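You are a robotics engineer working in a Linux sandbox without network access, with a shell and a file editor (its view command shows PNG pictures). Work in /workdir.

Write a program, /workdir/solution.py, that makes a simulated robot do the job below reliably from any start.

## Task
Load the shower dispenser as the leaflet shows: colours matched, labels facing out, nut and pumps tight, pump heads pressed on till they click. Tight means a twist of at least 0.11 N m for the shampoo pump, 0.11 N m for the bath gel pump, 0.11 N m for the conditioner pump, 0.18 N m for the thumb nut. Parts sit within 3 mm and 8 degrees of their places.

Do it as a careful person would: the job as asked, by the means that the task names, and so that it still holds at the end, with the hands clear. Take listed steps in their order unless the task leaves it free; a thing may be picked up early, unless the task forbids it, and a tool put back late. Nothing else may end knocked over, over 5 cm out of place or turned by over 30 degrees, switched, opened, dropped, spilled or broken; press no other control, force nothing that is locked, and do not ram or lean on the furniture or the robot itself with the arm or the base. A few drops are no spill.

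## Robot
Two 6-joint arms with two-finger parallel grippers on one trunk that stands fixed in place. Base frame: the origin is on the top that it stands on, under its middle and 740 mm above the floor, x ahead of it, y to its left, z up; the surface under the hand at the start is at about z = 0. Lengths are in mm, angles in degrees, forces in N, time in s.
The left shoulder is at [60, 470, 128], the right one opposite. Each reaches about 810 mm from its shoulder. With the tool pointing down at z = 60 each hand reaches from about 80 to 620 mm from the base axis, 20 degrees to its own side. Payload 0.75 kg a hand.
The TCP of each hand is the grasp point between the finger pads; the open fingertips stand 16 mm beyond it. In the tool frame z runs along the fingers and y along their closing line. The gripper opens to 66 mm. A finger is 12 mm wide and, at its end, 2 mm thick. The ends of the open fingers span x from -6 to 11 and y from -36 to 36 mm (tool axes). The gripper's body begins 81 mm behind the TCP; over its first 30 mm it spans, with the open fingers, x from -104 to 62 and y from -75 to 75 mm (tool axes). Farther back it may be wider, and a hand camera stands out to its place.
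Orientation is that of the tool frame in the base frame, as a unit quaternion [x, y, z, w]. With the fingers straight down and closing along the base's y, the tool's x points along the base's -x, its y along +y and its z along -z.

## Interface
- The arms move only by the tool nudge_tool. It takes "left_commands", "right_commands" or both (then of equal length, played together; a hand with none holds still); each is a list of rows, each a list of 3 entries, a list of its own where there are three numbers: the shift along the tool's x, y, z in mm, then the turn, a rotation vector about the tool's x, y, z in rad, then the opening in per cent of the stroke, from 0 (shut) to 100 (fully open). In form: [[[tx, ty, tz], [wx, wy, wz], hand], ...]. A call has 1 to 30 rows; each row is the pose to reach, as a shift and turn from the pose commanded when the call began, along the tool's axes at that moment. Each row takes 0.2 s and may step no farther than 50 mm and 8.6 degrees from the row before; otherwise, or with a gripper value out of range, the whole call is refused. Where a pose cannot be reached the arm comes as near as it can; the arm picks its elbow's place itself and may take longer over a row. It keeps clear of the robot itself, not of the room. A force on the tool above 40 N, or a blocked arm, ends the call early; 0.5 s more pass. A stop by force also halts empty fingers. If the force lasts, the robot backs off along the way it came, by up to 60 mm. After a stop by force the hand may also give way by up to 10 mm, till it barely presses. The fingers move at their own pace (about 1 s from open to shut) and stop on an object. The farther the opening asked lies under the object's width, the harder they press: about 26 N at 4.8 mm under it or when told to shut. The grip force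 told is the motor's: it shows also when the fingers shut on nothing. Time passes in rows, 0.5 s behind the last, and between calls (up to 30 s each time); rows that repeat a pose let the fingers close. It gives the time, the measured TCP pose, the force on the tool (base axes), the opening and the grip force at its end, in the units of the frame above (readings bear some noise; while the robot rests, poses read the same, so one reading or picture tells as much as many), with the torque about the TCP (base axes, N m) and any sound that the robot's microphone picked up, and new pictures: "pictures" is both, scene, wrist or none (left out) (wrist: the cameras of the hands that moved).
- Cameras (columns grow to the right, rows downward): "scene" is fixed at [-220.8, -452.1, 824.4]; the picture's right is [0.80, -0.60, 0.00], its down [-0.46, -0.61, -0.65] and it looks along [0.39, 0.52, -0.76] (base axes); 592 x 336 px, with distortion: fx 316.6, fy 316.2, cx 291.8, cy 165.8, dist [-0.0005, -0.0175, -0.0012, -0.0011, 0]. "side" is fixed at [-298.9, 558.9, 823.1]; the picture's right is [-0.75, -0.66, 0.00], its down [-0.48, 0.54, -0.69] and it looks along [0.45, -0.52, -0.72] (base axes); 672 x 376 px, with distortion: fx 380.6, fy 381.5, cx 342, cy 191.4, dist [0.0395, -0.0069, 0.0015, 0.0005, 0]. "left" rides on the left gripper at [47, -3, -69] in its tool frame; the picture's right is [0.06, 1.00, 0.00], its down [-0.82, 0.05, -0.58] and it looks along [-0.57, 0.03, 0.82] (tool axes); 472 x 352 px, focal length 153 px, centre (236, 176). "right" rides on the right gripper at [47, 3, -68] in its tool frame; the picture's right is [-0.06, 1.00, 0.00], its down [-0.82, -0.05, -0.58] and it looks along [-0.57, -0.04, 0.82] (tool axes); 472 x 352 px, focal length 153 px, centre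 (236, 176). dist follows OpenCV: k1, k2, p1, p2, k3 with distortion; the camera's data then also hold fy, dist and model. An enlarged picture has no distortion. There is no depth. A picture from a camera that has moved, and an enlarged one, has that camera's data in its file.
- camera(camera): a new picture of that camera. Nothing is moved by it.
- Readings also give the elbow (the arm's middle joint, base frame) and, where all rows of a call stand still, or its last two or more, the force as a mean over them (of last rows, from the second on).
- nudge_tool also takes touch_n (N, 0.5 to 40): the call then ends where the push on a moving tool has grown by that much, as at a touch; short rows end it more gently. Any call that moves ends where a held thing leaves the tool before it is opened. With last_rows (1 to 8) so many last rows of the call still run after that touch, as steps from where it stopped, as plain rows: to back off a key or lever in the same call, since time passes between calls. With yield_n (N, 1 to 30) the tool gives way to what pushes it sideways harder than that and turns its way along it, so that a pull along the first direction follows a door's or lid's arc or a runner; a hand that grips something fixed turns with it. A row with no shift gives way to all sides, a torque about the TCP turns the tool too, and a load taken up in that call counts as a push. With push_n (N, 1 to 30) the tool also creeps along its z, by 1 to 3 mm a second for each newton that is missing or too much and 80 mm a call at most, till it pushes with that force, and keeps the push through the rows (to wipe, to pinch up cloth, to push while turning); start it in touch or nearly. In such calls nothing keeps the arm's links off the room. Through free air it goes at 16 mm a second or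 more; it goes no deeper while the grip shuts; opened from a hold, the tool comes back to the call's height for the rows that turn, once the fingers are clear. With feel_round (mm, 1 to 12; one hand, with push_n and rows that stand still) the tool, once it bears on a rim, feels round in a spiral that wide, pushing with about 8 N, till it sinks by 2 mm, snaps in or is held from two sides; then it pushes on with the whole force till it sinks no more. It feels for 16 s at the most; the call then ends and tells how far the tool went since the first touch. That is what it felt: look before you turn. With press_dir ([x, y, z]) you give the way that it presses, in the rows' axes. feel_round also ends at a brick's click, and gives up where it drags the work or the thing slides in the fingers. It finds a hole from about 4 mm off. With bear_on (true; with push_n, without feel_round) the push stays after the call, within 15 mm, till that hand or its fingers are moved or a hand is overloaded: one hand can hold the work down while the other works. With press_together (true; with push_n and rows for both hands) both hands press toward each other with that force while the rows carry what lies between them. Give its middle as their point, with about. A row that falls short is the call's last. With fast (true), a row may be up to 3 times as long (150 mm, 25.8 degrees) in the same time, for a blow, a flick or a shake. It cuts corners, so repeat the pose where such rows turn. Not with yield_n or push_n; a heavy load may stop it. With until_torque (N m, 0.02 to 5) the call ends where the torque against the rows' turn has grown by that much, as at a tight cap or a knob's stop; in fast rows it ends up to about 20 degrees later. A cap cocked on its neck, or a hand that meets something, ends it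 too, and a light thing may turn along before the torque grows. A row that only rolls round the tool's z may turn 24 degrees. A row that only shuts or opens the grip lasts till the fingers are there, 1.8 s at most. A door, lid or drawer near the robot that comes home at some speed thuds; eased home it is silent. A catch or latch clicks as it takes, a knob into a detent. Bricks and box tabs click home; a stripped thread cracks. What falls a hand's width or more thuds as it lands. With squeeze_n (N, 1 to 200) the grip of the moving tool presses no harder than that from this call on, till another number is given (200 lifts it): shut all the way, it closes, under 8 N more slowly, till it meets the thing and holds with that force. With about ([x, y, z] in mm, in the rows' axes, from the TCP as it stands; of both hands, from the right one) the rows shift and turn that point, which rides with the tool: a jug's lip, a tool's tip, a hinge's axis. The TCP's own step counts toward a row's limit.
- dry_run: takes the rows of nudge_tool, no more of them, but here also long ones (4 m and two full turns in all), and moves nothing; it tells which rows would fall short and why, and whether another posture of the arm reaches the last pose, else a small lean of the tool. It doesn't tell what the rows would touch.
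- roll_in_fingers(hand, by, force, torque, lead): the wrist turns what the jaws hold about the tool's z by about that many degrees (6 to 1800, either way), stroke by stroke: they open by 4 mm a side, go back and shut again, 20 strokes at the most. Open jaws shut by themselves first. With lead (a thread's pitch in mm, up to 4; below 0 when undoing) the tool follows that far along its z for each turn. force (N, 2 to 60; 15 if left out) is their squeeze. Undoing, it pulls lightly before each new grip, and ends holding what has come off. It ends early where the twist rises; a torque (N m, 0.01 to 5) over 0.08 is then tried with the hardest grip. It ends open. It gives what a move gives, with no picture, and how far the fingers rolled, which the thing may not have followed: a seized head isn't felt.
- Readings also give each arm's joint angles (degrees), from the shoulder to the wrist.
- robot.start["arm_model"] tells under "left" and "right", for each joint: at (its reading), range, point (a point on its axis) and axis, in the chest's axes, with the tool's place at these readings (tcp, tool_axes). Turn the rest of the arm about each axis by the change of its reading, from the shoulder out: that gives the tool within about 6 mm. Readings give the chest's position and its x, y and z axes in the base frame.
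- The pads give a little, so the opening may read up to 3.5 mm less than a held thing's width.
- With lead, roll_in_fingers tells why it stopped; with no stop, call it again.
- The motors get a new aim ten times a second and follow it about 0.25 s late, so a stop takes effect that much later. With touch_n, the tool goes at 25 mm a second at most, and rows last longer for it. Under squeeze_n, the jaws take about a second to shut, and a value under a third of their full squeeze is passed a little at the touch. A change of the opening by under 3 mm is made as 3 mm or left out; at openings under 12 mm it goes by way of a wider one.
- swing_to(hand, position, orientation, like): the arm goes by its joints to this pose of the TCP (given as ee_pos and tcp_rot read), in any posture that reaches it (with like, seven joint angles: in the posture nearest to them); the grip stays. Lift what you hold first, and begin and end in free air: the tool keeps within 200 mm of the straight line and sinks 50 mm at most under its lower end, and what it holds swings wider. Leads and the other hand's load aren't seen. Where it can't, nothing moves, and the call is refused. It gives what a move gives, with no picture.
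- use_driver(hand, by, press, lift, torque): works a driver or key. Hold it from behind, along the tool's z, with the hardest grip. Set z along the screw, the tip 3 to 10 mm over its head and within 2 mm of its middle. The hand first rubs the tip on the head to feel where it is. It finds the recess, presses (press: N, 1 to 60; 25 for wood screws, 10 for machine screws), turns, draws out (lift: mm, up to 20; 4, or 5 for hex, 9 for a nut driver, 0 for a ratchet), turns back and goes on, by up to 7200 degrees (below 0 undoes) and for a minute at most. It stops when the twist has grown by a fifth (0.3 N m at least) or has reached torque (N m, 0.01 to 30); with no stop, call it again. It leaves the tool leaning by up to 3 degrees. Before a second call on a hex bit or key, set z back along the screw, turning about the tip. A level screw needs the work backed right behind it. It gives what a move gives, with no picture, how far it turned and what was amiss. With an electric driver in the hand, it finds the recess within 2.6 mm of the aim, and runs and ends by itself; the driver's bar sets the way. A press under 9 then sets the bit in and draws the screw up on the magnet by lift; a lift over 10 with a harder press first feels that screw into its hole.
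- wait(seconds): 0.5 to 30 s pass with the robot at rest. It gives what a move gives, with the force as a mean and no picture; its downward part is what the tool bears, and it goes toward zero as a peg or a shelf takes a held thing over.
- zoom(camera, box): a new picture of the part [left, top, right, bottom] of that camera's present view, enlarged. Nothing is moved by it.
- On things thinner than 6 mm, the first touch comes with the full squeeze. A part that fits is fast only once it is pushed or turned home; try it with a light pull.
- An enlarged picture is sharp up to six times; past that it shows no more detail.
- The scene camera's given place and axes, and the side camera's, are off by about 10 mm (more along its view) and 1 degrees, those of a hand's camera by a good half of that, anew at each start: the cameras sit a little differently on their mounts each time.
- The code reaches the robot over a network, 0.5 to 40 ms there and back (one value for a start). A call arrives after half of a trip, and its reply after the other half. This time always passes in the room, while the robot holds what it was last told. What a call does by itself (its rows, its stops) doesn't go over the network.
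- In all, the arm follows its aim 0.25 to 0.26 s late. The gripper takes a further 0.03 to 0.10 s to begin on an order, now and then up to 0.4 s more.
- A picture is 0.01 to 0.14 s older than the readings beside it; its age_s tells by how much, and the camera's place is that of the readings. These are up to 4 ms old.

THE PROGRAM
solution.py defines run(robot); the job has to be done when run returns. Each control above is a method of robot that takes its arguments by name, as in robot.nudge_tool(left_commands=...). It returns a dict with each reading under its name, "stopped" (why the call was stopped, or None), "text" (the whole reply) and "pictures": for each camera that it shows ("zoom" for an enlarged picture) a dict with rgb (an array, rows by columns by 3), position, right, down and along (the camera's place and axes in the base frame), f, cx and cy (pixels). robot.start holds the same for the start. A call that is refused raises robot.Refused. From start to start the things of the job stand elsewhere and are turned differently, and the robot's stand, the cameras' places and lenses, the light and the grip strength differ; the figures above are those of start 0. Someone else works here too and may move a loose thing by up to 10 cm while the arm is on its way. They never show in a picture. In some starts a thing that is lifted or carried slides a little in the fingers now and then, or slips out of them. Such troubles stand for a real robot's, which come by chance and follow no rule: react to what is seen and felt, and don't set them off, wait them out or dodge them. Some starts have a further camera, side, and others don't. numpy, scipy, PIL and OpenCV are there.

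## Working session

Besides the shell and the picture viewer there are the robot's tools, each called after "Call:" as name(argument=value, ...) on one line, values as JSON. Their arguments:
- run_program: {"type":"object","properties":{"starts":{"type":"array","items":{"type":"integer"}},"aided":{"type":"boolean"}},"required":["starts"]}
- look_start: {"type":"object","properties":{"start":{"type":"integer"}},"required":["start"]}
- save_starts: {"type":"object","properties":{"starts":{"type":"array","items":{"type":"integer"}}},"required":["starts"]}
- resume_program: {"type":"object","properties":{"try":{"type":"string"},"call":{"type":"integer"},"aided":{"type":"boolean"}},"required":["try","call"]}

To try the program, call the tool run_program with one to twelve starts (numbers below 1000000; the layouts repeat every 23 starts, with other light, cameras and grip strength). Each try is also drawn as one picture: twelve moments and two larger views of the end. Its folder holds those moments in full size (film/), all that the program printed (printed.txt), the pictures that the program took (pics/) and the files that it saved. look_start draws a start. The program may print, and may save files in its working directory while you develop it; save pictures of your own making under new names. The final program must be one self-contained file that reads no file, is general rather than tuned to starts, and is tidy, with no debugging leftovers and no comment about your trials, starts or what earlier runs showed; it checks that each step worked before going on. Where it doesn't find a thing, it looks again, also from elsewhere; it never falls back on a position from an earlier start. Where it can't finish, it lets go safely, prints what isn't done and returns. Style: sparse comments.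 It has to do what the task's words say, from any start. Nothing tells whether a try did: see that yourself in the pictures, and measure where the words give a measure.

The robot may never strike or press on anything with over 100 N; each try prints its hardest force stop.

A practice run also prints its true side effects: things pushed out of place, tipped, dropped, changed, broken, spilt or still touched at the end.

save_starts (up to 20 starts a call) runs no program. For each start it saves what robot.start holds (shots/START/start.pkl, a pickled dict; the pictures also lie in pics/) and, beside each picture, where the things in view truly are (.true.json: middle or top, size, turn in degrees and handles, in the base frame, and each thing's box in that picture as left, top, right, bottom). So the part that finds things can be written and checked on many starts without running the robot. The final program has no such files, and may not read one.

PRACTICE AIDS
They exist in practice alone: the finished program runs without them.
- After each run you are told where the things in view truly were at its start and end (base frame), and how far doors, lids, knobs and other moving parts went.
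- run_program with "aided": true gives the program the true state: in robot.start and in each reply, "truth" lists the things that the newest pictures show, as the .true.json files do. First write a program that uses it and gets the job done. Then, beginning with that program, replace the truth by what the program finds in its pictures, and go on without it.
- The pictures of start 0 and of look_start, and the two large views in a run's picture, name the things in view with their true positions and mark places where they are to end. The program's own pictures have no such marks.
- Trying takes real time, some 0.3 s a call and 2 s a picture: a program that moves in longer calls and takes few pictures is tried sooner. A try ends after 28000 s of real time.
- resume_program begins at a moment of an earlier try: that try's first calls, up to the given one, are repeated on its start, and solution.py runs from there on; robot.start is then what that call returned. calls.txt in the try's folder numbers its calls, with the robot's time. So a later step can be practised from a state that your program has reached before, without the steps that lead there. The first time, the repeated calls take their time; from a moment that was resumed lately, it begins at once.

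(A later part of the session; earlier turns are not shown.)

```bash
cd /workdir; cat src/cell.py src/find.py src/calib.py
```

```text
from find import *


# ---------------------------------------------------------------- the work place

COLOURS = {'green': 'shampoo', 'orange': 'bath gel', 'pink': 'conditioner'}
UP, ROUND = np.array([0, 0, 1.0]), list(range(0, 360, 15))
TILTS = (0, -10, 10, -20, 20, -27, 27, -33, 33)
LOOKOUTS = (150, 70, 0), (60, 180, 70), (80, 300, 0), (280, 330, 0), (250, 160, -70)


def grasps(points, width, pad, yaws, tilts=TILTS, skews=((0, 0),)):
    """Tool poses on a part; the pads meet it at one of the points, pad mm beyond the TCP.

    With a skew (mm, degrees) the hand comes off-centre and rolled, and the fingers draw the part in as they shut."""
    return [SimpleNamespace(T=pose(p, down(rad(yaw), (0, rad(tilt)))) @ pose([-2.4, 0, -pad]), width=width, pad=pad,
                            skew=motion(np.array([0, aside, 0, rad(roll), 0, 0]), pad * UP), opening=min(STROKE, width + 16 + 2 * abs(aside)),
                            cost=(abs(aside) + abs(roll)) / 6 + max(0, pad - 9) / 2)
            for p, yaw, tilt, (aside, roll) in itertools.product(points, yaws, tilts, skews)]


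def both_ways(*yaws):
    return [yaw + flip for yaw in yaws for flip in (0, 180)]


def kind(shape, grasps, spare=(), level=0.0, white=None, turns=(0,)):
    """spare: grasps that only serve to move it on the table; turns: the turns that make no difference."""
    solids = shape.solids + (white.solids if white else [])
    whole, outside, width = Shape(solids, holes=shape.holes), skin(solids, 10), grasps[0].width
    return SimpleNamespace(**locals())


KINDS = {
    'bottle': kind(BOTTLE, grasps([(0, 0, 88)], 42, 8, (90, 270)), grasps([(0, 0, 88)], 42, 8, (0, 180))),
    'yoke': kind(YOKE, grasps([(0, y, 2) for y in (-31, 31)], 40, 14, (90, 270), TILTS[:5]), level=8),
    'nut': kind(NUT, grasps([(0, 0, 10)], 26.4, 8, ROUND, TILTS[:5]), turns=ROUND),
    'pump': kind(COLLAR, grasps([(0, 0, 10.5)], 31, 9, ROUND), level=RACK_TOP, white=STEM, turns=ROUND),
    'head': kind(HEAD, grasps([(0, 0, 17)], 25.2, 7, both_ways(0, -15, 15, -30, 30)), [
        *grasps([(0, 0, 17)], 25.2, 9, both_ways(-30, 30, -42, 42), TILTS[:7], ((0, 0), (8, 12), (-8, -12), (14, 20), (-14, -20))),
        *(g for pad in (8, 12) for g in grasps([(-10.8, 0, 16.5)], 46.8, pad, both_ways(90, 78, 102), TILTS, ((0, 0), (0, 15), (0, -15))))]),
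}


class Part(Thing):
    def __init__(self, sort, tint):
        self.sort, self.kind, self.fitted, self.shots, self.last, self.turned, self.tried = sort, KINDS[sort], None, [], None, 0.0, []
        super().__init__(self.kind.whole, None, tint)
        self.name = f"{COLOURS.get(tint, '')} {sort}".strip()

    def lose(self):
        self.last, self.T, self.fitted = self.last if self.T is None else self.T[:3, 3] * [1, 1, 0], None, None

    def focus(self, T=None):
        """The points that a close picture should take in."""
        P = self.shape.points
        return apply(self.T if T is None else T, P[P[:, 2] >= 0])

    def pieces(self, T=None):
        T = self.T if T is None else T
        return [Thing(self.kind.shape, T, self.tint)] + ([Thing(self.kind.white, T)] if self.kind.white else [])


class Patch:
    """A low obstacle, known by the spots of the table that it covers."""

    def __init__(self, spots, height):
        self.spots, self.height = np.vstack([spots, [1e4, 1e4]]), height

    def distance(self, P):
        return np.maximum(cKDTree(self.spots).query(P[:, :2])[0] - 1, P[:, 2] - self.height).min()


class Lost(Trouble):
    """A part is not where it was thought to be."""


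class Cell:
    """What stands where, and moving and looking among it."""

    def __init__(self, robot):
        self.robot, self.arms = robot, [Arm(robot, 'left'), Arm(robot, 'right')]
        self.calib = Calibration(self.arms)
        self.parts = {(sort, tint): Part(sort, tint) for sort, tints in (
            ('bottle', COLOURS), ('pump', COLOURS), ('yoke', ['black']), ('head', COLOURS), ('nut', ['brass'])) for tint in tints}
        self.fixed, self.rest, self.active, self.shots = [Thing(STAND, pose())], [], None, []

    @property
    def base(self):
        return Thing(BASE, self.calib.base)

    def things(self, *but):
        """All that is known to stand about, except for the given parts."""
        for p in self.parts.values():
            if p.fitted is not None:
                p.T = self.calib.base @ p.fitted
        held = [a.held for a in self.arms]
        return self.fixed + [self.base] + [p for p in self.parts.values() if p.T is not None and p not in but and p not in held]

    def nearest(self, p):
        return min(self.arms, key=lambda arm: norm(arm.shoulder - p))

    def gaps(self, P, *but):
        """Distance of the points from each obstacle; the last is the space behind the base, where the leaflet stands."""
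        return np.array([t.distance(P) for t in self.things(*but) + self.rest + [Thing(BEHIND, self.calib.base)]])

    def room(self, arm, T, P, *but):
        """The same for points that ride with the tool at this pose; the forearm counts against the robot's stand."""
        gaps, joints = self.gaps(apply(T, P), *but), arm.chain(arm.ik(T))[2]
        gaps[0] = min(gaps[0], STAND.distance(np.linspace(joints[2], joints[3], 12), 70).min() - 38)
        return gaps

    def use(self, arm):
        """One arm works at a time; the other is parked."""
        if self.active not in (None, arm):
            self.park(self.active)
        self.active = arm
        arm.reset_aim()

    def route(self, arm, goal, opening):
        """Postures that lead over everything that is in the way; None if there are none."""
        P = hand_points(round(max(arm.opening, opening or 0)))
        if arm.held:
            P = np.vstack([P, apply(arm.hold, arm.held.kind.outside)])
        need = np.minimum(np.minimum(self.room(arm, arm.T, P), self.room(arm, goal, P)) - 3, 14)
        far = norm((goal - arm.T)[:2, 3]) > 50
        lowest = NECK + 12 - min(apply(T, P)[:, 2].min() - T[2, 3] for T in (arm.T, goal)) if far else 0
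        least, best = 7, None
        for detour, z in itertools.product((False, True), [lowest] + [z for z in range(90, 361, 30) if z > lowest]):
            stops = [arm.T, arm.raised(arm.T, z), arm.raised(goal, z), goal]
            if detour:
                stops.insert(2, arm.unpolar(np.r_[rad(-55) * arm.side, 330, (arm.polar(stops[1]) + arm.polar(stops[2]))[2:] / 2]))
            path = [q for A, B in zip(stops, stops[1:]) if norm(A - B) > 1e-6 for q in arm.arc(B, A)]
            short = 0
            for T in (arm.fk(a + (b - a) * u) for a, b in zip([arm.q] + path, path) for u in (0.5, 1)):
                short = max(short, (need - self.room(arm, T, P)).max(), np.inf if arm.slack(T) < -3 else 0)
                if short >= least:
                    break
            if short < least:
                least, best = short - 1, path
            if least < 1:
                break
        return best

    def go(self, arm, *goals, opening=None):
        """Move to the first of the goals that there is a free way to."""
        self.use(arm)
        for path in (self.route(arm, goal, opening) for goal in goals):
            if path:
                arm.must(arm.follow(path, grip=opening and 100 * opening / STROKE))
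                arm.confirm_aim()
            if path is not None:
                return
        raise Trouble('there is no free way')

    def park(self, arm):
        self.active = None
        self.go(arm, pose([290, 450 * arm.side, 320], down(0)))
        self.active = None

    def visit(self, arm, target, offset):
        """Bring the hand's camera near target + offset, with the target in its free view."""
        options = []
        for pull, yaw, tilt in itertools.product(range(0, 300, 25), rad(np.arange(-150, 151, 30)), rad([-30, -15, 0, 15])):
            eye = target + offset + rz(arm.bearing(target)) @ [-pull, 0, 0]
            R = down(arm.bearing(eye) + yaw, (0, tilt))
            x, y, z = R.T @ (target - eye)
            cost = (np.arctan2(-x, z) - 0.12) ** 2 / 0.03 + np.arctan2(y, z) ** 2 / 0.2 + (yaw / 2) ** 2 + (tilt / 0.5) ** 2 + pull / 25
            options.append((cost, pose(eye - R @ arm.mount[:3, 3], R)))
        free = (T for _, T in sorted(options, key=lambda o: o[0])
                if arm.slack(T) > 2 and self.room(arm, T, hand_points(STROKE))[:-1].min() > 15)
        self.go(arm, *itertools.islice(free, 12), opening=STROKE)

    def tour(self, arm):
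        """Go round the lookouts and give a picture from each."""
        for x, y, yaw in LOOKOUTS:
            p = np.array([x, y * arm.side, 320])
            self.go(arm, pose(p, down(arm.bearing(p) + rad(yaw) * arm.side)), opening=STROKE)
            yield arm.snap()

    def calibrate(self, arm):
        shots, close, seen = [], [], False
        for pic in self.tour(arm):
            shots.append(pic)
            arm.table = table_colour([p.rgb for p in shots])
            if len(shots) in (1, 4):
                self.calib.see_fingers(arm.snap(np.array([apply(arm.T, [2, y, 8]) for y in (-42, 42)]), 14))
            seen = self.see_base(arm, close) or seen if seen else self.calib.find_base(arm.place_picture(pic))
        if not seen:
            raise Trouble('the base is not to be seen')
        for offset in (-110, 0, 265), (0, 0, 275), (70, 0, 275):
            self.visit(arm, apply(self.calib.base, [15, 0, 25]), self.calib.base[:3, :3] @ offset)
            shots.append(arm.snap())
            self.see_base(arm, close)
        for pic in shots + close:
            pic.table, pic.masks = arm.table, {}
        self.shots += shots
        return close

    def see_base(self, arm, kept=None):
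        pic = arm.snap(self.base.corners(), 8)
        good = self.calib.see_base(pic, [t for t in self.things() if t.shape is not BASE])
        if good and kept is not None:
            kept.append(pic)
        return good

    def survey(self):
        for arm in self.arms:
            arm.reset_aim()
            arm.must(arm.follow(arm.arc(arm.raised(arm.T, 300))))
            arm.must(arm.follow(arm.arc(pose([290, 450 * arm.side, 320], down(0)))))
        self.read_tags([pic for arm in self.arms for pic in self.calibrate(arm)])
        for pic in self.shots:
            pic.arm.place_picture(pic)
        for part in self.parts.values():
            self.spot(part, self.shots)
        pumps = np.array([p.T[:3, 3] for p in self.parts.values() if p.sort == 'pump' and p.T is not None])
        if len(pumps) > 1:
            along = np.linalg.svd(pumps - pumps.mean(0))[2][0]
            self.fixed.append(Thing(RACK, pose([*pumps.mean(0)[:2], 0], rz(np.arctan2(along[0], -along[1]))), 'wood'))

    def read_tags(self, pics):
        """Which pocket has which colour on its tag."""
        spots = np.array([[(-28, y + dy, z) for dy in (-15, -8, 0, 8, 15) for z in (17, 28)] for y in (PITCH, 0, -PITCH)])
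        hues = np.zeros((3, 2))
        for pic in pics:
            pic.arm.place_picture(pic)
            P, eye = apply(self.calib.base, spots), apply(inv(self.calib.base), pic.eye)
            if in_view(pic, P.reshape(-1, 3)).all():
                hue = np.median(pic.sample(np.dstack(pic.chroma()[:2]), pic.project(P)), 1)
                hues += (hue - hue.mean(0)) * max(0, (-28 - eye[0]) / norm(eye)) ** 2
        usual = {'green': (-0.27, 0.15), 'orange': (0.42, 0.15), 'pink': (0.49, -0.05)}
        order = max(itertools.permutations(COLOURS), key=lambda tints: (hues * [usual[t] for t in tints]).sum())
        if not hues.any():
            raise Trouble('the colour tags are not to be seen')
        self.pocket = dict(zip(order, (PITCH, 0, -PITCH)))

    def spot(self, part, pics):
        T, score = detect(part.pieces()[0], [pose([0, 0, part.kind.level])], pics, self.things(part))
        part.T, part.shots = T if score > 0.18 else None, list(pics)
        return part.T is not None

    def locate(self, part):
        """Search for a missing part, first round where it was last and then everywhere."""
        if part.T is not None:
            return
        pics, arms = [], self.arms
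        if part.last is not None:
            arms = sorted(arms, key=lambda arm: norm(arm.shoulder - part.last))
            for offset in (0, 0, 320), (-100, 40, 290), (90, -40, 290):
                self.visit(arms[0], part.last, np.array(offset))
                pics.append(arms[0].snap())
            if self.spot(part, pics):
                return
        for arm in arms:
            pics += self.tour(arm)
            if self.spot(part, pics):
                return
        raise Trouble(f'the {part.name} is not to be found')

    def look(self, arm, part, cov, rough=False):
        """Measure a part afresh, given how far off it may be."""
        pivot = apply(part.T, part.kind.shape.points.mean(0))
        pic = arm.snap(part.focus(), 10 if rough else 5)
        others = [pic.fingers] + [t for t in self.things(part) if norm(t.T[:2, 3] - pivot[:2]) < 220]
        cov = cov + self.calib.doubt(pic, pivot)
        found = fit(part.pieces(), [pic], cov, pivot, others, rough)
        T = found.move @ part.T
        if found.share < 0.5 or (contrast(part.pieces(T)[0], pic, others[1:]) or 0) < 0.15:
            raise Lost(f'the {part.name} is not where it was')
        part.T = T
        return pic
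from calib import *


# ---------------------------------------------------------------- finding things

def contrast(thing, pic, others=()):
    """How well the thing's colour fills its outline and ends there."""
    P, normal, outer = outline(thing, pic, [pic.fingers, *others], 1.5)
    if outer.sum() < 8:
        return None
    uv, normal, m = pic.project(P[outer])[None], normal[outer], pic.mask(thing.tint)
    reach = max(1.5, 0.14 * norm(uv[0].std(0)))
    return float((pic.sample(m, uv - reach * normal) - pic.sample(m, uv + reach * normal)).mean())


def in_view(pic, P, others=()):
    ok = pic.inside(pic.project(P), 5)
    for other in [pic.fingers, *others]:
        if ok.any():
            ok[ok] = ~other.hides(pic.eye, P[ok], 2)
    return ok


def candidates(thing, rest, pics, others):
    """Poses, resting so, that put the thing on a patch of its colour in most pictures."""
    P = apply(rest, thing.shape.cloud(70))
    core, size = P.mean(0), np.sqrt(2 * P.var(0).sum())
    spots = []
    for pic in pics:
        _, _, stats, middles = cv2.connectedComponentsWithStats(np.uint8(pic.mask(thing.tint) > 0.42))
        p = pic.on_level(middles[1:], core[2])
        area = stats[1:, 4] / (pic.f * size / np.maximum((p - pic.eye) @ pic.T[:3, 2], 1)) ** 2
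        p = p[(area > 0.2) & (area < 6) & (norm(p - pic.eye, axis=1) < 650) & (stats[1:, 4] > 5)]
        spots += list(p[in_view(pic, p, others)])
    if not spots:
        return
    spots, count = np.array(spots), len(P)
    P = np.vstack([P, apply(rest, thing.shape.cloud(50, 12, 24))])
    turns = np.array([rz(a) for a in rad(np.arange(0, 360, 15))])
    Q = spots[:, None, None] + ((P - core) @ turns.transpose(0, 2, 1))[None]
    cover, seen = np.zeros(Q.shape[:2]), np.full(len(spots), 0.7)
    for pic in pics:
        weight = in_view(pic, spots, others) * (350 / np.maximum(norm(spots - pic.eye, axis=1), 350)) ** 3
        m = pic.sample(pic.mask(thing.tint), pic.project(Q).reshape(len(spots), -1, 2)).reshape(Q.shape[:3])
        cover, seen = cover + weight[:, None] * (m[..., :count].mean(2) - 0.8 * m[..., count:].mean(2)), seen + weight
    cover /= seen[:, None]
    for _ in range(4):
        i, k = np.unravel_index(cover.argmax(), cover.shape)
        if cover[i, k] > 0.08:
            yield pose(spots[i] - turns[k] @ core, turns[k]) @ rest, spots[i], size
        cover[norm(spots - spots[i], axis=1) < size] = 0


def detect(thing, rests, pics, others=(), allowed=lambda T: True):
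    """The likeliest pose of a thing among its ways of resting, and a score for it (0 to 1)."""
    best = None, 0.0
    for T, spot, size in (c for rest in rests for c in candidates(thing, rest, pics, others)):
        near = sorted((p for p in pics if in_view(p, spot[None], others)[0]), key=lambda p: norm(p.eye - spot))[:4]
        x, _ = rough_fit([thing.at(T)], near, spread(3 + size / 6, 2, 0.3, 14), spot, others, 200)
        T = motion(x, spot) @ T
        scores = [c for c in (contrast(thing.at(T), p, others) for p in near) if c is not None]
        score = sum(scores) / (len(scores) + 0.5)
        if score > best[1] and allowed(T):
            best = T, score
    return best
from arm import *


# ---------------------------------------------------------------- calibration

class Calibration:
    """Joint offsets and camera mounts of both arms, and the base's place, from views of base and fingers."""

    def __init__(self, arms):
        self.arms, self.views, self.x = arms, [], np.zeros(27)
        self.prior = np.diag(np.square(np.r_[np.tile(np.r_[rad([2.0] * 6), 4, 4, 6, rad([0.7] * 3)], 2), 500, 500, 3]))
        self.cov = self.prior

    @property
    def base(self):
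        return pose([*self.x[24:26], 0], rz(self.x[26]))

    def rates(self, pic, pivot, joints=True, base=False):
        """How a point that is fixed in the picture moves with each unknown."""
        H, k = np.zeros((6, 27)), 12 * self.arms.index(pic.arm)
        if joints:
            H[:, k:k + 6] = pic.arm.jacobian(pic.motors + pic.arm.offset, apply(inv(pic.tool), pivot))
        H[:, k + 6:k + 12] = lever(pivot - pic.eye) @ np.kron(np.eye(2), pic.T[:3, :3])
        if base:
            H[:, 24:] = -lever(pivot - self.base[:3, 3])[:, [0, 1, 5]]
        return H

    def play(self, H):
        return H[:, np.r_[0:6, 12:18]] @ H[:, np.r_[0:6, 12:18]].T * rad(0.1) ** 2 + spread(0.25, 0.25, 0.08, 0.08)

    def doubt(self, pic, pivot, **options):
        """Covariance of where a known thing appears to be in this picture."""
        H = self.rates(pic, pivot, **options)
        return H @ self.cov @ H.T + self.play(H)

    def add(self, pic, T, found, fingers=False):
        T = found.move @ T
        self.views.append((pic, inv(pic.T) @ T, apply(inv(T), found.pivot + found.x[:3]), found.info, fingers))
        for _ in range(3):
            A = np.linalg.inv(self.prior)
            b = -A @ np.r_[self.x[:24], 0, 0, 0]
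            for pic, seen, point, info, fingers in self.views:
                pic.arm.place_picture(pic)
                seen, known = pic.T @ seen @ pose(point), (pic.tool if fingers else self.base) @ pose(point)
                H, miss = self.rates(pic, seen[:3, 3], not fingers, not fingers), gap(seen, known)
                W = np.linalg.solve(np.eye(6) + info @ self.play(H), info)
                W = W / (1 + miss @ W @ miss / 30) if _ else W
                A, b = A + H.T @ W @ H, b - H.T @ W @ miss
            self.cov = np.linalg.inv(A)
            self.x += self.cov @ b
            for arm, x in zip(self.arms, self.x[:24].reshape(2, 12)):
                arm.offset, arm.mount = x[:6].copy(), arm.given_mount @ pose(x[6:9], rot(x[9:]))
        for view in self.views:
            view[0].arm.place_picture(view[0])

    def see_fingers(self, pic):
        pivot = apply(pic.tool, [0, 0, 12])
        found = fit([pic.fingers], [pic], self.doubt(pic, pivot, joints=False), pivot, rough=True)
        if found.share > 0.6:
            self.add(pic, pic.tool, found, True)
        return found.share > 0.6

    def see_base(self, pic, others=(), least=0.6):
        pivot = apply(self.base, [15, 0, 25])
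        cov = 2 * self.doubt(pic, pivot, base=True)
        found = fit([Thing(BASE, self.base)], [pic], cov, pivot, [pic.fingers, *others], rough=np.trace(cov[:3, :3]) > 25)
        good = found.share > least and found.count > 150
        if good:
            self.add(pic, self.base, found)
        return good

    def find_base(self, pic):
        found, T = search_base(pic)
        good = found.share > 0.82 and found.count > 150
        if good:
            if not any(not view[4] for view in self.views):
                self.x[24:] = *(found.move @ T)[:2, 3], heading(found.move @ T)
            self.add(pic, T, found)
        return good


def search_base(pic):
    """Match the pockets' rims over the whole picture; gives the best fit and the pose that it started from."""
    grid = np.stack(np.meshgrid(np.arange(-120, 440, 2.0), np.arange(-360, 360, 2.0), RIM), -1)[:, :, 0]
    uv = pic.project(grid)
    field = edge_field(pic.sample(pic.rgb, uv), 1.2) * np.float32(pic.inside(uv))[..., None]
    rims = np.array([e[:6] for e in BASE.edges if abs(e[2] - RIM) < 1]).reshape(-1, 2, 3)[..., :2]
    scores = []
    for yaw in rad(np.arange(0, 180, 4)):
        for scale in 0.46, 0.5, 0.54:
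            template = np.zeros((111, 111, 2), np.float32)
            for a, b in rims @ rz(yaw)[:2, :2].T * scale + 55:
                turn = 2 * np.arctan2(*(b - a)[::-1])
                cv2.line(template, a.round().astype(int), b.round().astype(int), (-np.cos(turn), -np.sin(turn)))
            _, score, _, (u, v) = cv2.minMaxLoc(cv2.matchTemplate(field, template, cv2.TM_CCORR))
            scores.append((score / norm(template, axis=2).sum(), yaw, scale, grid[v + 55, u + 55]))
    _, yaw, scale, p = max(scores, key=lambda s: s[0])
    p, fits = pic.eye + (p - pic.eye) * 0.5 / scale, []
    for flip in 0, np.pi:
        T, A = pose(p - [0, 0, RIM], rz(yaw + flip)), lever(p - pic.eye)
        cov = spread(2, 2, 3, 2) + np.pad(np.outer(p - pic.eye, p - pic.eye) * 0.03 ** 2, (0, 3))
        fits.append((fit([Thing(BASE, T)], [pic], cov, p, [pic.fingers], rough=True), T))
    return max(fits, key=lambda f: f[0].share)
```

```bash
cd /workdir; cat src/geo.py src/shapes.py src/dev.py; cat tmp/sub.py tmp/lg.sh tmp/sum.sh tmp/pumps.sh tmp/build.py tmp/t_plan.py
```

```text
import functools
import itertools
from types import SimpleNamespace

import cv2
import numpy as np
from scipy.spatial import ConvexHull, cKDTree
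from scipy.spatial.transform import Rotation

rad, deg, norm = np.radians, np.degrees, np.linalg.norm


# ---------------------------------------------------------------- geometry

def rot(v):
    return cv2.Rodrigues(np.asarray(v, float))[0]


def rotvec(R):
    return Rotation.from_matrix(R).as_rotvec()


def rx(a):
    return rot([a, 0, 0])


def ry(a):
    return rot([0, a, 0])


def rz(a):
    return rot([0, 0, a])


def pose(p=(0, 0, 0), R=None):
    T = np.eye(4)
    T[:3, 3] = p
    if R is not None:
        T[:3, :3] = R
    return T


def inv(T):
    return pose(-T[:3, :3].T @ T[:3, 3], T[:3, :3].T)


def apply(T, P):
    return np.asarray(P, float) @ T[:3, :3].T + T[:3, 3]


def shifted(T, d):
    return pose(T[:3, 3] + d, T[:3, :3])


def motion(x, pivot):
    """Shift x[:3] and turn x[3:] about the pivot, as a transform."""
    R = rot(x[3:])
    return pose(pivot + x[:3] - R @ pivot, R)


def gap(A, B):
    """Shift and turn that take pose B to pose A."""
    return np.r_[A[:3, 3] - B[:3, 3], rotvec(A[:3, :3] @ B[:3, :3].T)]


def skew(v):
    return np.array([[0, -v[2], v[1]], [v[2], 0, -v[0]], [-v[1], v[0], 0]])


def lever(d):
    """Refers a small shift and turn to a point that lies d farther on."""
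    A = np.eye(6)
    A[:3, 3:] = -skew(d)
    return A


def spread(xy, z, tilt, turn):
    return np.diag(np.square([xy, xy, z, rad(tilt), rad(tilt), rad(turn)]))


def heading(T):
    return np.arctan2(T[1, 0], T[0, 0])


def lean(T):
    return deg(np.arccos(np.clip(T[2, 2], -1, 1)))


def wrap(a):
    return (a + np.pi) % (2 * np.pi) - np.pi


def ramp(x, lo, hi):
    return np.clip((x - lo) / (hi - lo), 0, 1)
from vis import *


# ---------------------------------------------------------------- the parts

PITCH, FLOOR, RIM, SHOULDER, NECK, STUD_X, STUD_TOP, RACK_TOP = 60.0, 8.0, 34.8, 105.5, 126.0, 52.0, 129.0, 112.3


def hole(r, z, at=(0, 0), outline=False):
    return border(ring(r, z, at, 24), (0, 1), (-1, 0), outline)


def base_shape():
    """Origin under the middle pocket; the post stands at +x."""
    wide, long, top, rim, bore, low = 28.0, 88.1, RIM, 23.7, 22.0, RIM - 2.5
    solids = [block(-33, 69.1, -109.7, 109.7, 2, 9, 1), turned([(8.9, 9), (8.9, 113.5)], (STUD_X, 0)),
              turned([(2.8, 113.5), (2.8, STUD_TOP - 0.6), (2.2, STUD_TOP)], (STUD_X, 0))]
    solids += [turned([(4, 9), (4, 10.3)], (x, y)) for x in (-24.8, 60) for y in (-100.3, 100.3)]
    walls = [(bore, wide, 3 - long, long - 3), (3 - wide, wide - 3, PITCH + bore, long), (-wide, wide, bore, PITCH - bore)]
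    for s in 1, -1:
        for box, bevel in zip(walls, (rim - bore) * np.array([[1, 0, 0, 0], [0, 0, 1, 0], [0, 0, 1, -1]])):
            solids.append(Solid(np.vstack([oblong(*box, FLOOR), oblong(*box, low), oblong(*(box + bevel), top)]) * [s, s, 1], False))
    edges = border(ring(8.9, 113.5, (STUD_X, 0))) + border(ring(2.5, STUD_TOP, (STUD_X, 0), 12)) + border(oblong(-wide, wide, -long, long, top, 5))
    for y in -PITCH, 0, PITCH:
        edges += border(oblong(-rim, rim, y - rim, y + rim, top, 2), (0, 1), (-0.8, 0.6))
        edges += border(oblong(-bore, bore, y - bore, y + bore, low, 1.5), (-0.8, 0.6), (-1, 0))
    return Shape(solids, edges)


def bottle_shape():
    """The label is on the -x face."""
    levels = [(0, 1), (1, 0), (101, 0), (103.7, 0.75), (105.7, 2.8), (106.5, 5.6)]
    body = Solid(np.vstack([oblong(i - 21, 21 - i, i - 21, 21 - i, z, max(4.2 - i, 0.5)) for z, i in levels]))
    label = [np.array([-21.05, y, z]) for y, z in ((-16.3, 38.7), (16.3, 38.7), (16.3, 92.3), (-16.3, 92.3))]
    return Shape([body, turned([(11.7, 106.5), (11.7, NECK - 0.7), (11.2, NECK)])],
                 hole(8.9, NECK) + [(a, b, [-1, 0, 0], [-1, 0, 0], False) for a, b in zip(label, label[1:] + label[:1])])


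def yoke_shape():
    """Origin under the middle hole; the tab points to +x."""
    tab = np.array([[20, -20, 5], [64, -11.9, 5], [64, 11.9, 5], [20, 20, 5]])
    loop = np.vstack([oblong(-20, 20, -88, 88, 5, 7.8), tab])
    edges = border(loop, outline=True) + border(loop - [0, 0, 5], (0, -1), (1, 0), True)
    holes = [((0, y), 12.85) for y in (-PITCH, 0, PITCH)] + [((STUD_X, 0), 3.8)]
    for at, r in holes:
        edges += hole(r, 5, at, True) + border(ring(r, 0, at, 24), (0, -1), (-1, 0), True)
    return Shape([block(-20, 20, -88, 88, 0, 5, 7.8, False), Solid(np.vstack([tab, tab - [0, 0, 5]]), False)], edges, holes)


def head_shape():
    """The spout points to -x."""
    spout = [(x, y, z) for x, i in ((-10, 0), (-33, 0), (-34.2, 1)) for y, z, _ in oblong(i - 3.9, 3.9 - i, 13 + i, 19.9 - i, 0, 1.5 - i)]
    return Shape([turned([(12.1, 12.4), (12.6, 12.9), (12.6, 19), (10.6, 21)]), turned([(9.5, 0), (9.5, 12.4)]), Solid(spout)],
                 border(ring(10.6, 21), (0, 1), (0.7, 0.7)))


def finger_shape(opening):
    """Both fingers, in the tool frame."""
    solids, edges = [], []
    for s in 1, -1:
        tip, knuckle, root = ([np.array([2.4 + x, s * (opening / 2 + y), z]) for x, y in ((a, near), (b, far), (-b, far), (-a, near))]
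                              for a, b, near, far, z in ((5.06, 5.06, 0, 1.5, 16), (16, 11.2, 3.07, 14.6, -14), (27, 20, 3.07, 22, -42)))
        solids += [Solid(tip + knuckle, False), Solid(knuckle + root + [p - [0, 0, 28] for p in root], False)]
        inner, outer, front = [0, -s, 0], [0, s, 0.3], [1, 0, 0.3]
        edges += [(tip[1], knuckle[1], front, outer, True), (tip[0], tip[1], front, [0, 0, 1], True),
                  (tip[0], tip[3], inner, [0, 0, 1], True), (tip[3], knuckle[3], inner, [-1, 0, 0.3], True),
                  (tip[0], knuckle[0], inner, front, True)]
    return Shape(solids, edges)


BASE, BOTTLE, YOKE, HEAD = base_shape(), bottle_shape(), yoke_shape(), head_shape()
NUT = Shape([turned([(12.8, 5.2), (13.2, 5.7), (13.2, 14.7), (13, 15)]), turned([(7, 0), (7, 5.2)])], hole(3.3, 15) + border(ring(13, 15)))
COLLAR = Shape([turned([(15.5, 0), (15.6, 16.4), (14.58, 17.6)])], border(ring(14.58, 17.6), (0, 1), (0.7, 0.7)))
STEM = Shape([turned([(4.06, 17.6), (4.06, 34.7), (3.03, 35.7)]), turned([(7.54, -18.3), (7.54, 0)]), turned([(2.47, -102.3), (2.47, -18.3)])],
             border(ring(3.03, 35.7, n=16), (0, 1), (0.7, 0.7)))
RACK = Shape([block(-21.4, 21.4, -89, 89, 96, RACK_TOP, 1), block(-26, 26, -104, 104, 0, 3, 1)]
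             + [block(-19.6, 19.6, y - 3.6, y + 3.6, 3, 96) for y in (-85.5, 85.5)],
             border(oblong(-21.4, 21.4, -89, 89, RACK_TOP)) + border(oblong(-26, 26, -104, 104, 3)))
HAND_BODY = [block(-20, 20, -72, 72, -92, -70), block(-32, 22, -30, 30, -200, -92),
             block(-110, -30, -22, 22, -145, -95), block(40, 62, -8, 8, -86, -63)]
STAND = Shape([turned([(48, 0), (48, 25), (25, 60), (25, 110)]), Solid(np.vstack([ring(26, 90), ring(30, 600, (-177, 0))]))]
              + [turned(p, (60, y)) for y in (-470, 470) for p in ([(100, 0), (100, 8)], [(62, 0), (62, 165)])])
SHUNNED = Shape([turned([(106, 0), (106, 10), (84, 60), (84, 125), (72, 165)], (60, y)) for y in (-470, 470)])
BEHIND = Shape([Solid([(x, y, z) for x, z in ((150, 0), (285, 270), (500, 270), (500, 0)) for y in (-450, 450)])])


def skin(solids, step):
    """Points along the edges of convex pieces."""
    P = []
    for s in solids:
        for a, b in {tuple(sorted(e)) for f in ConvexHull(s.points).simplices for e in zip(f, np.roll(f, 1))}:
            P.append(np.linspace(s.points[a], s.points[b], 2 + int(norm(s.points[a] - s.points[b]) / step)))
    P = np.vstack(P)
    return P[np.unique((P / step * 2).round(), axis=0, return_index=True)[1]]


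@functools.lru_cache
def hand_points(opening):
    fingers = finger_shape(opening).solids
    return np.vstack([skin(fingers[::2], 6), skin(fingers[1::2], 14), skin(HAND_BODY, 20)])
import sys,os,time,pickle,json,traceback
import job,cell,find,calib,vis
from job import *
from devvis import draw
np.set_printoptions(suppress=True,linewidth=220,precision=2)
class Proxy:
    def __init__(s,robot,n=0): s._r=robot; s.start=robot.start; s.Refused=robot.Refused; s.n=n; s.t=0; s.truth={}; s.spent=0; s.calls=[]
    def __getattr__(s,n):
        f=getattr(s._r,n)
        def g(**k):
            s.n+=1; t0=time.time(); r=f(**k); s.spent+=time.time()-t0; s.t=r.get('time_s',s.t)
            for t in r.get('truth') or []: s.truth[t['name']]=t
            txt=r.get('text',''); s.calls.append((s.n,n,k,{a:b for a,b in r.items() if a not in('pictures','truth')}))
            extra=[l for l in txt.split('\n') if l and not l.startswith(('left','right','time','chest','picture','Picture'))]
            if n not in('zoom','camera') and (r.get('stopped') or (n!='dry_run' and 'out of reach' in txt) or 'sound' in txt or 'heard' in txt): log('  !',n,str(r.get('stopped'))[:90],[e for e in extra if not e.startswith('stopped')])
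            return r
        return g
LOG=None; ROBOT=None; DEPTH=[0]; NP=[0]; SAVE=True; CK=True
def log(*a):
    global LOG
    if LOG is None: LOG=open('log.txt','w')
    print('%4d %5.1f'%(ROBOT.n,ROBOT.t)+'  '*DEPTH[0],*a,file=LOG,flush=True)
def G(g): return '[%s | %s]'%(' '.join('%.1f'%v for v in g[:3]),' '.join('%.1f'%v for v in deg(g[3:])))
_fit=vis.fit
def tfit(things,pics,cov,pivot=None,others=(),rough=False,width=None):
    f=_fit(things,pics,cov,pivot,others,rough,width); NP[0]+=1; who=sys._getframe(1).f_code.co_name; who=sys._getframe(2).f_code.co_name if who=='refit' else who
    log('fit#%d'%NP[0],who,things[0].tint,'R' if rough else '','%.2f n%d'%(f.share,f.count),G(f.x),'sd',G(np.sqrt(np.diag(f.cov))))
    if SAVE:
        os.makedirs('fits',exist_ok=True)
        cv2.imwrite('fits/%03d.jpg'%NP[0],np.hstack([draw(p,[t.at(f.move@t.T) for t in things],others,1) for p in pics]),[1,88])
        if SAVE>1: pickle.dump(([(t.T,t.tint,t.shape) for t in things],[(np.uint8(p.rgb),p.T,p.f,p.centre,p.table) for p in pics],cov,pivot,[(o.T,o.tint,o.shape) for o in others],rough,f.x),open('fits/%03d.pkl'%NP[0],'wb'))
    return f
for m in(job,cell,find,calib,vis): m.fit=tfit
def show(x):
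    if isinstance(x,(Part,Arm)): return x.name
    if isinstance(x,np.ndarray): return 'T(%s y%.0f l%.0f)'%(x[:3,3].round(1),deg(heading(x)),lean(x)) if x.shape==(4,4) else G(x) if x.shape==(6,) else str(x) if x.size<8 else '..'
    if isinstance(x,SimpleNamespace): return '{'+', '.join(show(v) for v in list(vars(x).values())[:4])+'}'
    if isinstance(x,(tuple,list)): return '('+', '.join(show(v) for v in x[:4])+')'
    return '%.1f'%x if isinstance(x,float) else str(x)[:90] if isinstance(x,(str,int,bool,np.bool_,type(None),Exception)) else '..'
def trace(cls,name,after=None,head=True):
    f=getattr(cls,name)
    def g(self,*a,**k):
        if head: log('>',name,*map(show,a))
        DEPTH[0]+=head
        try: r=f(self,*a,**k)
        finally: DEPTH[0]-=head
        if after: log('<',name,after(self,r,*a,**k))
        return r
    setattr(cls,name,g)
SKIP='use route things nearest gaps stance seat tour base go look visit spot see_base park steps note mate dispenser label_signs plan regrip view locate room height screw_grip bear'.split()
for c in(Cell,Job):
    for n in list(vars(c)):
        if callable(vars(c)[n]) and not n.startswith('_') and n not in SKIP: trace(c,n,(lambda s,r,*a,**k:show(r)) if n in('plan_to_seat','slide_in','press','holds','screw') else None,n not in('home','look_in_hand','plan_to_seat'))
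trace(Job,'home',lambda s,r,arm,*a,**k:'miss '+G(arm.miss(r,arm.hold[:3,3]))+' hold '+show(arm.hold)+' op %.1f'%arm.opening,False)
trace(Cell,'spot',lambda s,r,p,*a,**k:p.name+' '+show(p.T),False)
trace(Cell,'go',lambda s,r,arm,goal,*a,**k:arm.name+' '+show(goal)+' q%s'%deg(arm.q).round(),False)
trace(Arm,'settle',lambda s,r,goal,point=(0,0,0),*a,**k:str(r)+' '+G(s.miss(goal,point)),False)
trace(Arm,'set_opening',lambda s,r,o:'%.1f -> %.1f %.0fN'%(o,s.opening,s.squeeze),False)
_correct=Arm.correct
def correct(s,goal,point=(0,0,0),*a,**k):
    e,q0,s0,a0=s.miss(goal,point),s.motors.copy(),s.strain(),s.aim.copy(); r=_correct(s,goal,point,*a,**k)
    if FINELOG: log('   fine',G(e),'want',deg(s.want),'got',deg(s.motors-q0),'s0',deg(s0),'s1',deg(s.strain()))
    return r
Arm.correct=correct; FINELOG=True
def truth(j,*names):
    j.robot.camera(camera='scene')
    for n,t in j.robot.truth.items():
        if any(k in n for k in names): log('TRUTH',n,t['centre'],'yaw',t['yaw']+90,'tilt',t['tilt'],t['foot_top_z'],{k:v for k,v in t.items() if k not in('name','centre','yaw','tilt','foot_top_z','box','size')})
def note(j,part,*a):
    arm=j.active
    t=[t for n,t in j.robot.truth.items() if part and n.endswith(part.name)]
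    log('note',sys._getframe(1).f_code.co_name,*[np.round(np.asarray(x,float),2) for x in a],'tq',arm.reply[arm.name+'_torque'][2],'tw %.2f'%arm.twist,'F',arm.reply[arm.name+'_ft_force'],*(t and (t[0]['centre'],t[0]['foot_top_z'],t[0]['yaw']+90,t[0]['tilt'])))
Job.note=note
def attach(j,robot):
    j.robot=robot
    for a in j.arms: a.robot=robot
def checkpoint(j,name):
    r=j.robot; attach(j,None)
    for p in j.shots+[q for x in j.parts.values() for q in x.shots]: p.masks={}
    for v in j.calib.views: v[0].masks={}
    try: pickle.dump((j,r.n),open(f'ck_{name}.pkl','wb'))
    finally: attach(j,r)
    log('== checkpoint',name,'call',r.n)
def begin(robot,resume=None,at=None):
    global ROBOT
    if resume:
        j,n=pickle.load(open(resume,'rb')); ROBOT=Proxy(robot,n); attach(j,ROBOT)
        for p in j.parts.values(): p.kind=KINDS[p.sort]; p.shape=p.kind.whole; p.tried=getattr(p,'tried',[])
        if at: ROBOT.n=at
        for a in j.arms: a.read(robot.start)
        return j
    ROBOT=Proxy(robot); return Job(ROBOT)

def main(robot,resume=None,at=None,only=None):
    t0=time.time(); j=begin(robot,resume,at); out='ok'
    try:
        if not resume: j.survey(); j.order=j.steps(); j.done=[]; CK and checkpoint(j,'survey')
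        for p in j.order:
            if p in j.done or (only and p.sort not in only): continue
            j.do(p); j.done.append(p); log('== done',p.name); CK and checkpoint(j,p.sort+'_'+p.tint)
        j.park(j.active)
    except Exception: log(traceback.format_exc()); out=traceback.format_exc()[-200:]
    pickle.dump(j.robot.calls,open('calls.pkl','wb'))
    print(out,'real',round(time.time()-t0),'in calls',round(j.robot.spent),time.strftime('%H:%M:%S',time.gmtime(t0)))
def sub(f,a,b,n=1):
    f='/workdir/src/'+f if '/' not in f else f
    s=open(f).read(); assert s.count(a)==n,(f,a[:70],s.count(a)); open(f,'w').write(s.replace(a,b))
def cut(f,a,b,new):
    """replace from the start of a up to (not including) b"""
    f='/workdir/src/'+f if '/' not in f else f
    s=open(f).read(); assert s.count(a)==1,(f,a[:70],s.count(a)); i=s.index(a); k=s.index(b,i+1) if b else len(s); open(f,'w').write(s[:i]+new+s[k:])
#!/bin/bash
# usage: lg.sh RUN [from-pattern]
f=$(ls -d /workdir/runs/$1 2>/dev/null || ls -d /workdir/runs/$1* | tail -1)/log.txt
if [ -n "$2" ]; then sed -n "/$2/,\$p" $f; else cat $f; fi | grep -v 'look_in_hand.* R ' | grep -v '  fine ' | sed 's/ sd \[.*//; s/   */ /g' | cut -c1-${W:-220}
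#!/bin/bash
# sum.sh RUN pattern
grep -E "${2:-note measure|> recover|  ! nudge|< holds|< press}" $(ls -d /workdir/runs/$1 2>/dev/null || ls -d /workdir/runs/$1* | tail -1)/log.txt | sed 's/ F \[[^]]*\]//; s/   */ /g' | cut -c1-${W:-170}
#!/bin/bash
# per screw: stroke notes and final measure
for d in /workdir/runs/$1*; do echo "$(basename $d)"; awk '/> screw /{printf "   %s:", $5} /note stroke 0/{printf " S%.0f", $6} /< holds/{printf "%s", ($5=="True"?"T":"f")} /< screw/{s=1} s&&/note measure/{s=0; gsub(/[\[\]]/," "); printf "  h=%s\n", $8}' $d/log.txt | cut -c1-200; done
import re,sys
out=['''"""Load the shower dispenser: bottles, yoke, thumb nut, pumps, pump heads.

The hand cameras calibrate the arms on the dispenser's base and find the parts by fitting their shapes to the
pictures. Each part is lined up over its seat by sight, put in, and looked at again before the next one.
"""''']
for n in 'geo vis shapes arm calib find cell job'.split():
    s=open(f'/workdir/src/{n}.py').read()
    s=re.sub(r'^from (geo|vis|shapes|arm|calib|find|cell) import \*\n+','',s,flags=re.M)
    s=re.sub(r'^ *self\.note\(.*\n','',s,flags=re.M)
    s=s.replace('''    def note(self, *a):\n        pass\n\n''','').replace('dq = self.want = best[1]','dq = best[1]')
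    out.append(s.strip('\n'))
s=out[0]+'\n'+'\n\n\n'.join(out[1:])+'\n'
assert 'note' not in re.sub(r'""".*?"""','',s,flags=re.S)
open(sys.argv[1] if len(sys.argv)>1 else '/workdir/solution.py','w').write(s)
compile(s,'solution.py','exec'); print(s.count('\n'),'lines')
import sys,json,glob,pickle,time; sys.path[:0]=['src','.','tmp']
from job import *
NAMES={v:k for k,v in COLOURS.items()}
def world(s):
    T={}
    for f in glob.glob(f'/workdir/shots/{s}/**/*.true.json',recursive=True):
        for t in json.load(open(f))['things']: T[t['name']]=t
    j=Job(SimpleNamespace(start=pickle.load(open(f'/workdir/shots/{s}/start.pkl','rb'))))
    pp=T['conditioner pump']; yaw=rad(pp['yaw']+90)
    j.calib.x[24:]=*(np.array(pp['centre'])+rz(yaw)@[-60,270,0])[:2],yaw
    j.pocket=dict(green=60,orange=0,pink=-60); j.truth={}
    for (sort,tint),p in j.parts.items():
        n={'bottle':f'square {COLOURS.get(tint)} bottle','pump':f'{COLOURS.get(tint)} pump','head':f'{COLOURS.get(tint)} pump head','yoke':'locking yoke','nut':'thumb nut'}[sort]
        if n not in T: print(s,'missing',n); continue
        t=T[n]; R=rz(rad(t['yaw']+90)); c=np.array(t['centre'])
        p.T=pose(c-R@{'bottle':[0,0,63],'pump':[0,0,-33.3],'head':[-10.6,0,10.5],'yoke':[22,0,2.5],'nut':[0,0,7.5]}[sort],R)
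    j.fixed.append(Thing(RACK,pose([*pp['centre'][:2],0],rz(yaw)),'wood'))
    for a in j.arms:
        def send(aims,grip=None,a=a,**k):
            a.aim=np.array(aims[-1]); a.motors=a.aim+a.sag(a.aim)
            if grip is not None: a.grip=grip; a.opening=grip*.66
            return True
        a.send=send; a.confirm_aim=lambda:None; a.reaches=lambda T:SHUNNED.distance(apply(T,hand_points(41))).min()>3; a.snap=lambda *x:None; a.lost=False
        a.follow(a.arc(pose([290, 450 * a.side, 320], down(0))))
    return j
if __name__=='__main__':
  for s in map(int,sys.argv[1:]) if sys.argv[1:] else range(23):
    j=world(s); out=[]; t0=time.time()
    try:
      for a in j.arms:
        list(j.tour(a))
        for offset in (-110, 0, 265), (0, 0, 275), (70, 0, 275): j.visit(a, apply(j.calib.base, [15, 0, 25]), j.calib.base[:3, :3] @ offset)
      for p in j.steps():
        if p.T is None: continue
        j.visit(j.nearest(p.T[:3,3]),apply(p.T, [0, 0, p.shape.points[:, 2].max()]),(260 if p.sort=='yoke' else 190)*UP)
        w=j.plan_to_seat(p,p.T)
        if not w:
            def sd(arm,T): out.append('relay%s'%T[:2,3]); p.T=T
            j.take=lambda *a:None; j.set_down=sd; j.relay(p); w=j.plan_to_seat(p,p.T)
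        c,a,g,turn=w.cost,w.arm,w.grasp.T,w.turn; out.append('%s%s:%s%d/%.0f'%(p.tint[0].upper(),p.sort[0],a and a.name[0],a and 180-lean(g) or 0,c))
        f=FITTINGS[p.sort]
        j.go(a,shifted(p.T@g,40*UP),opening=p.kind.width+16); a.move(p.T@g); a.held,a.hold=p,inv(g); a.move(shifted(a.T,lift(p,p.T)*UP),grip=p.kind.width/.66)
        H=j.calib.base@j.seat(p)@turn@g; j.go(a,shifted(H,(f.mouth+f.stages[0])*UP)); a.move(H); a.held=None; a.move(shifted(H,50*UP))
        p.fitted=j.seat(p); j.things()
        j.visit(a, apply(p.T, [0, 0, p.kind.shape.points[:, 2].mean()]), j.calib.base[:3, :3] @ [-105, 0, 150])
        if f.pitch:
            a=min(j.arms, key=lambda a: j.stance(a, p, j.screw_grip(a, p), 45,p.kind.width)); j.go(a,shifted(j.screw_grip(a,p),45*UP),opening=p.kind.width+10)
            j.visit(a, apply(p.T, [0, 0, p.kind.shape.points[:, 2].mean()]), j.calib.base[:3, :3] @ [-105, 0, 150])
      j.park(j.active)
    except Trouble as e:
      import traceback; out.append('FAIL '+str(e)+str([f.lineno for f in traceback.extract_tb(e.__traceback__)]))
    print(s,' '.join(out),'%.0fs'%(time.time()-t0),flush=True)
```

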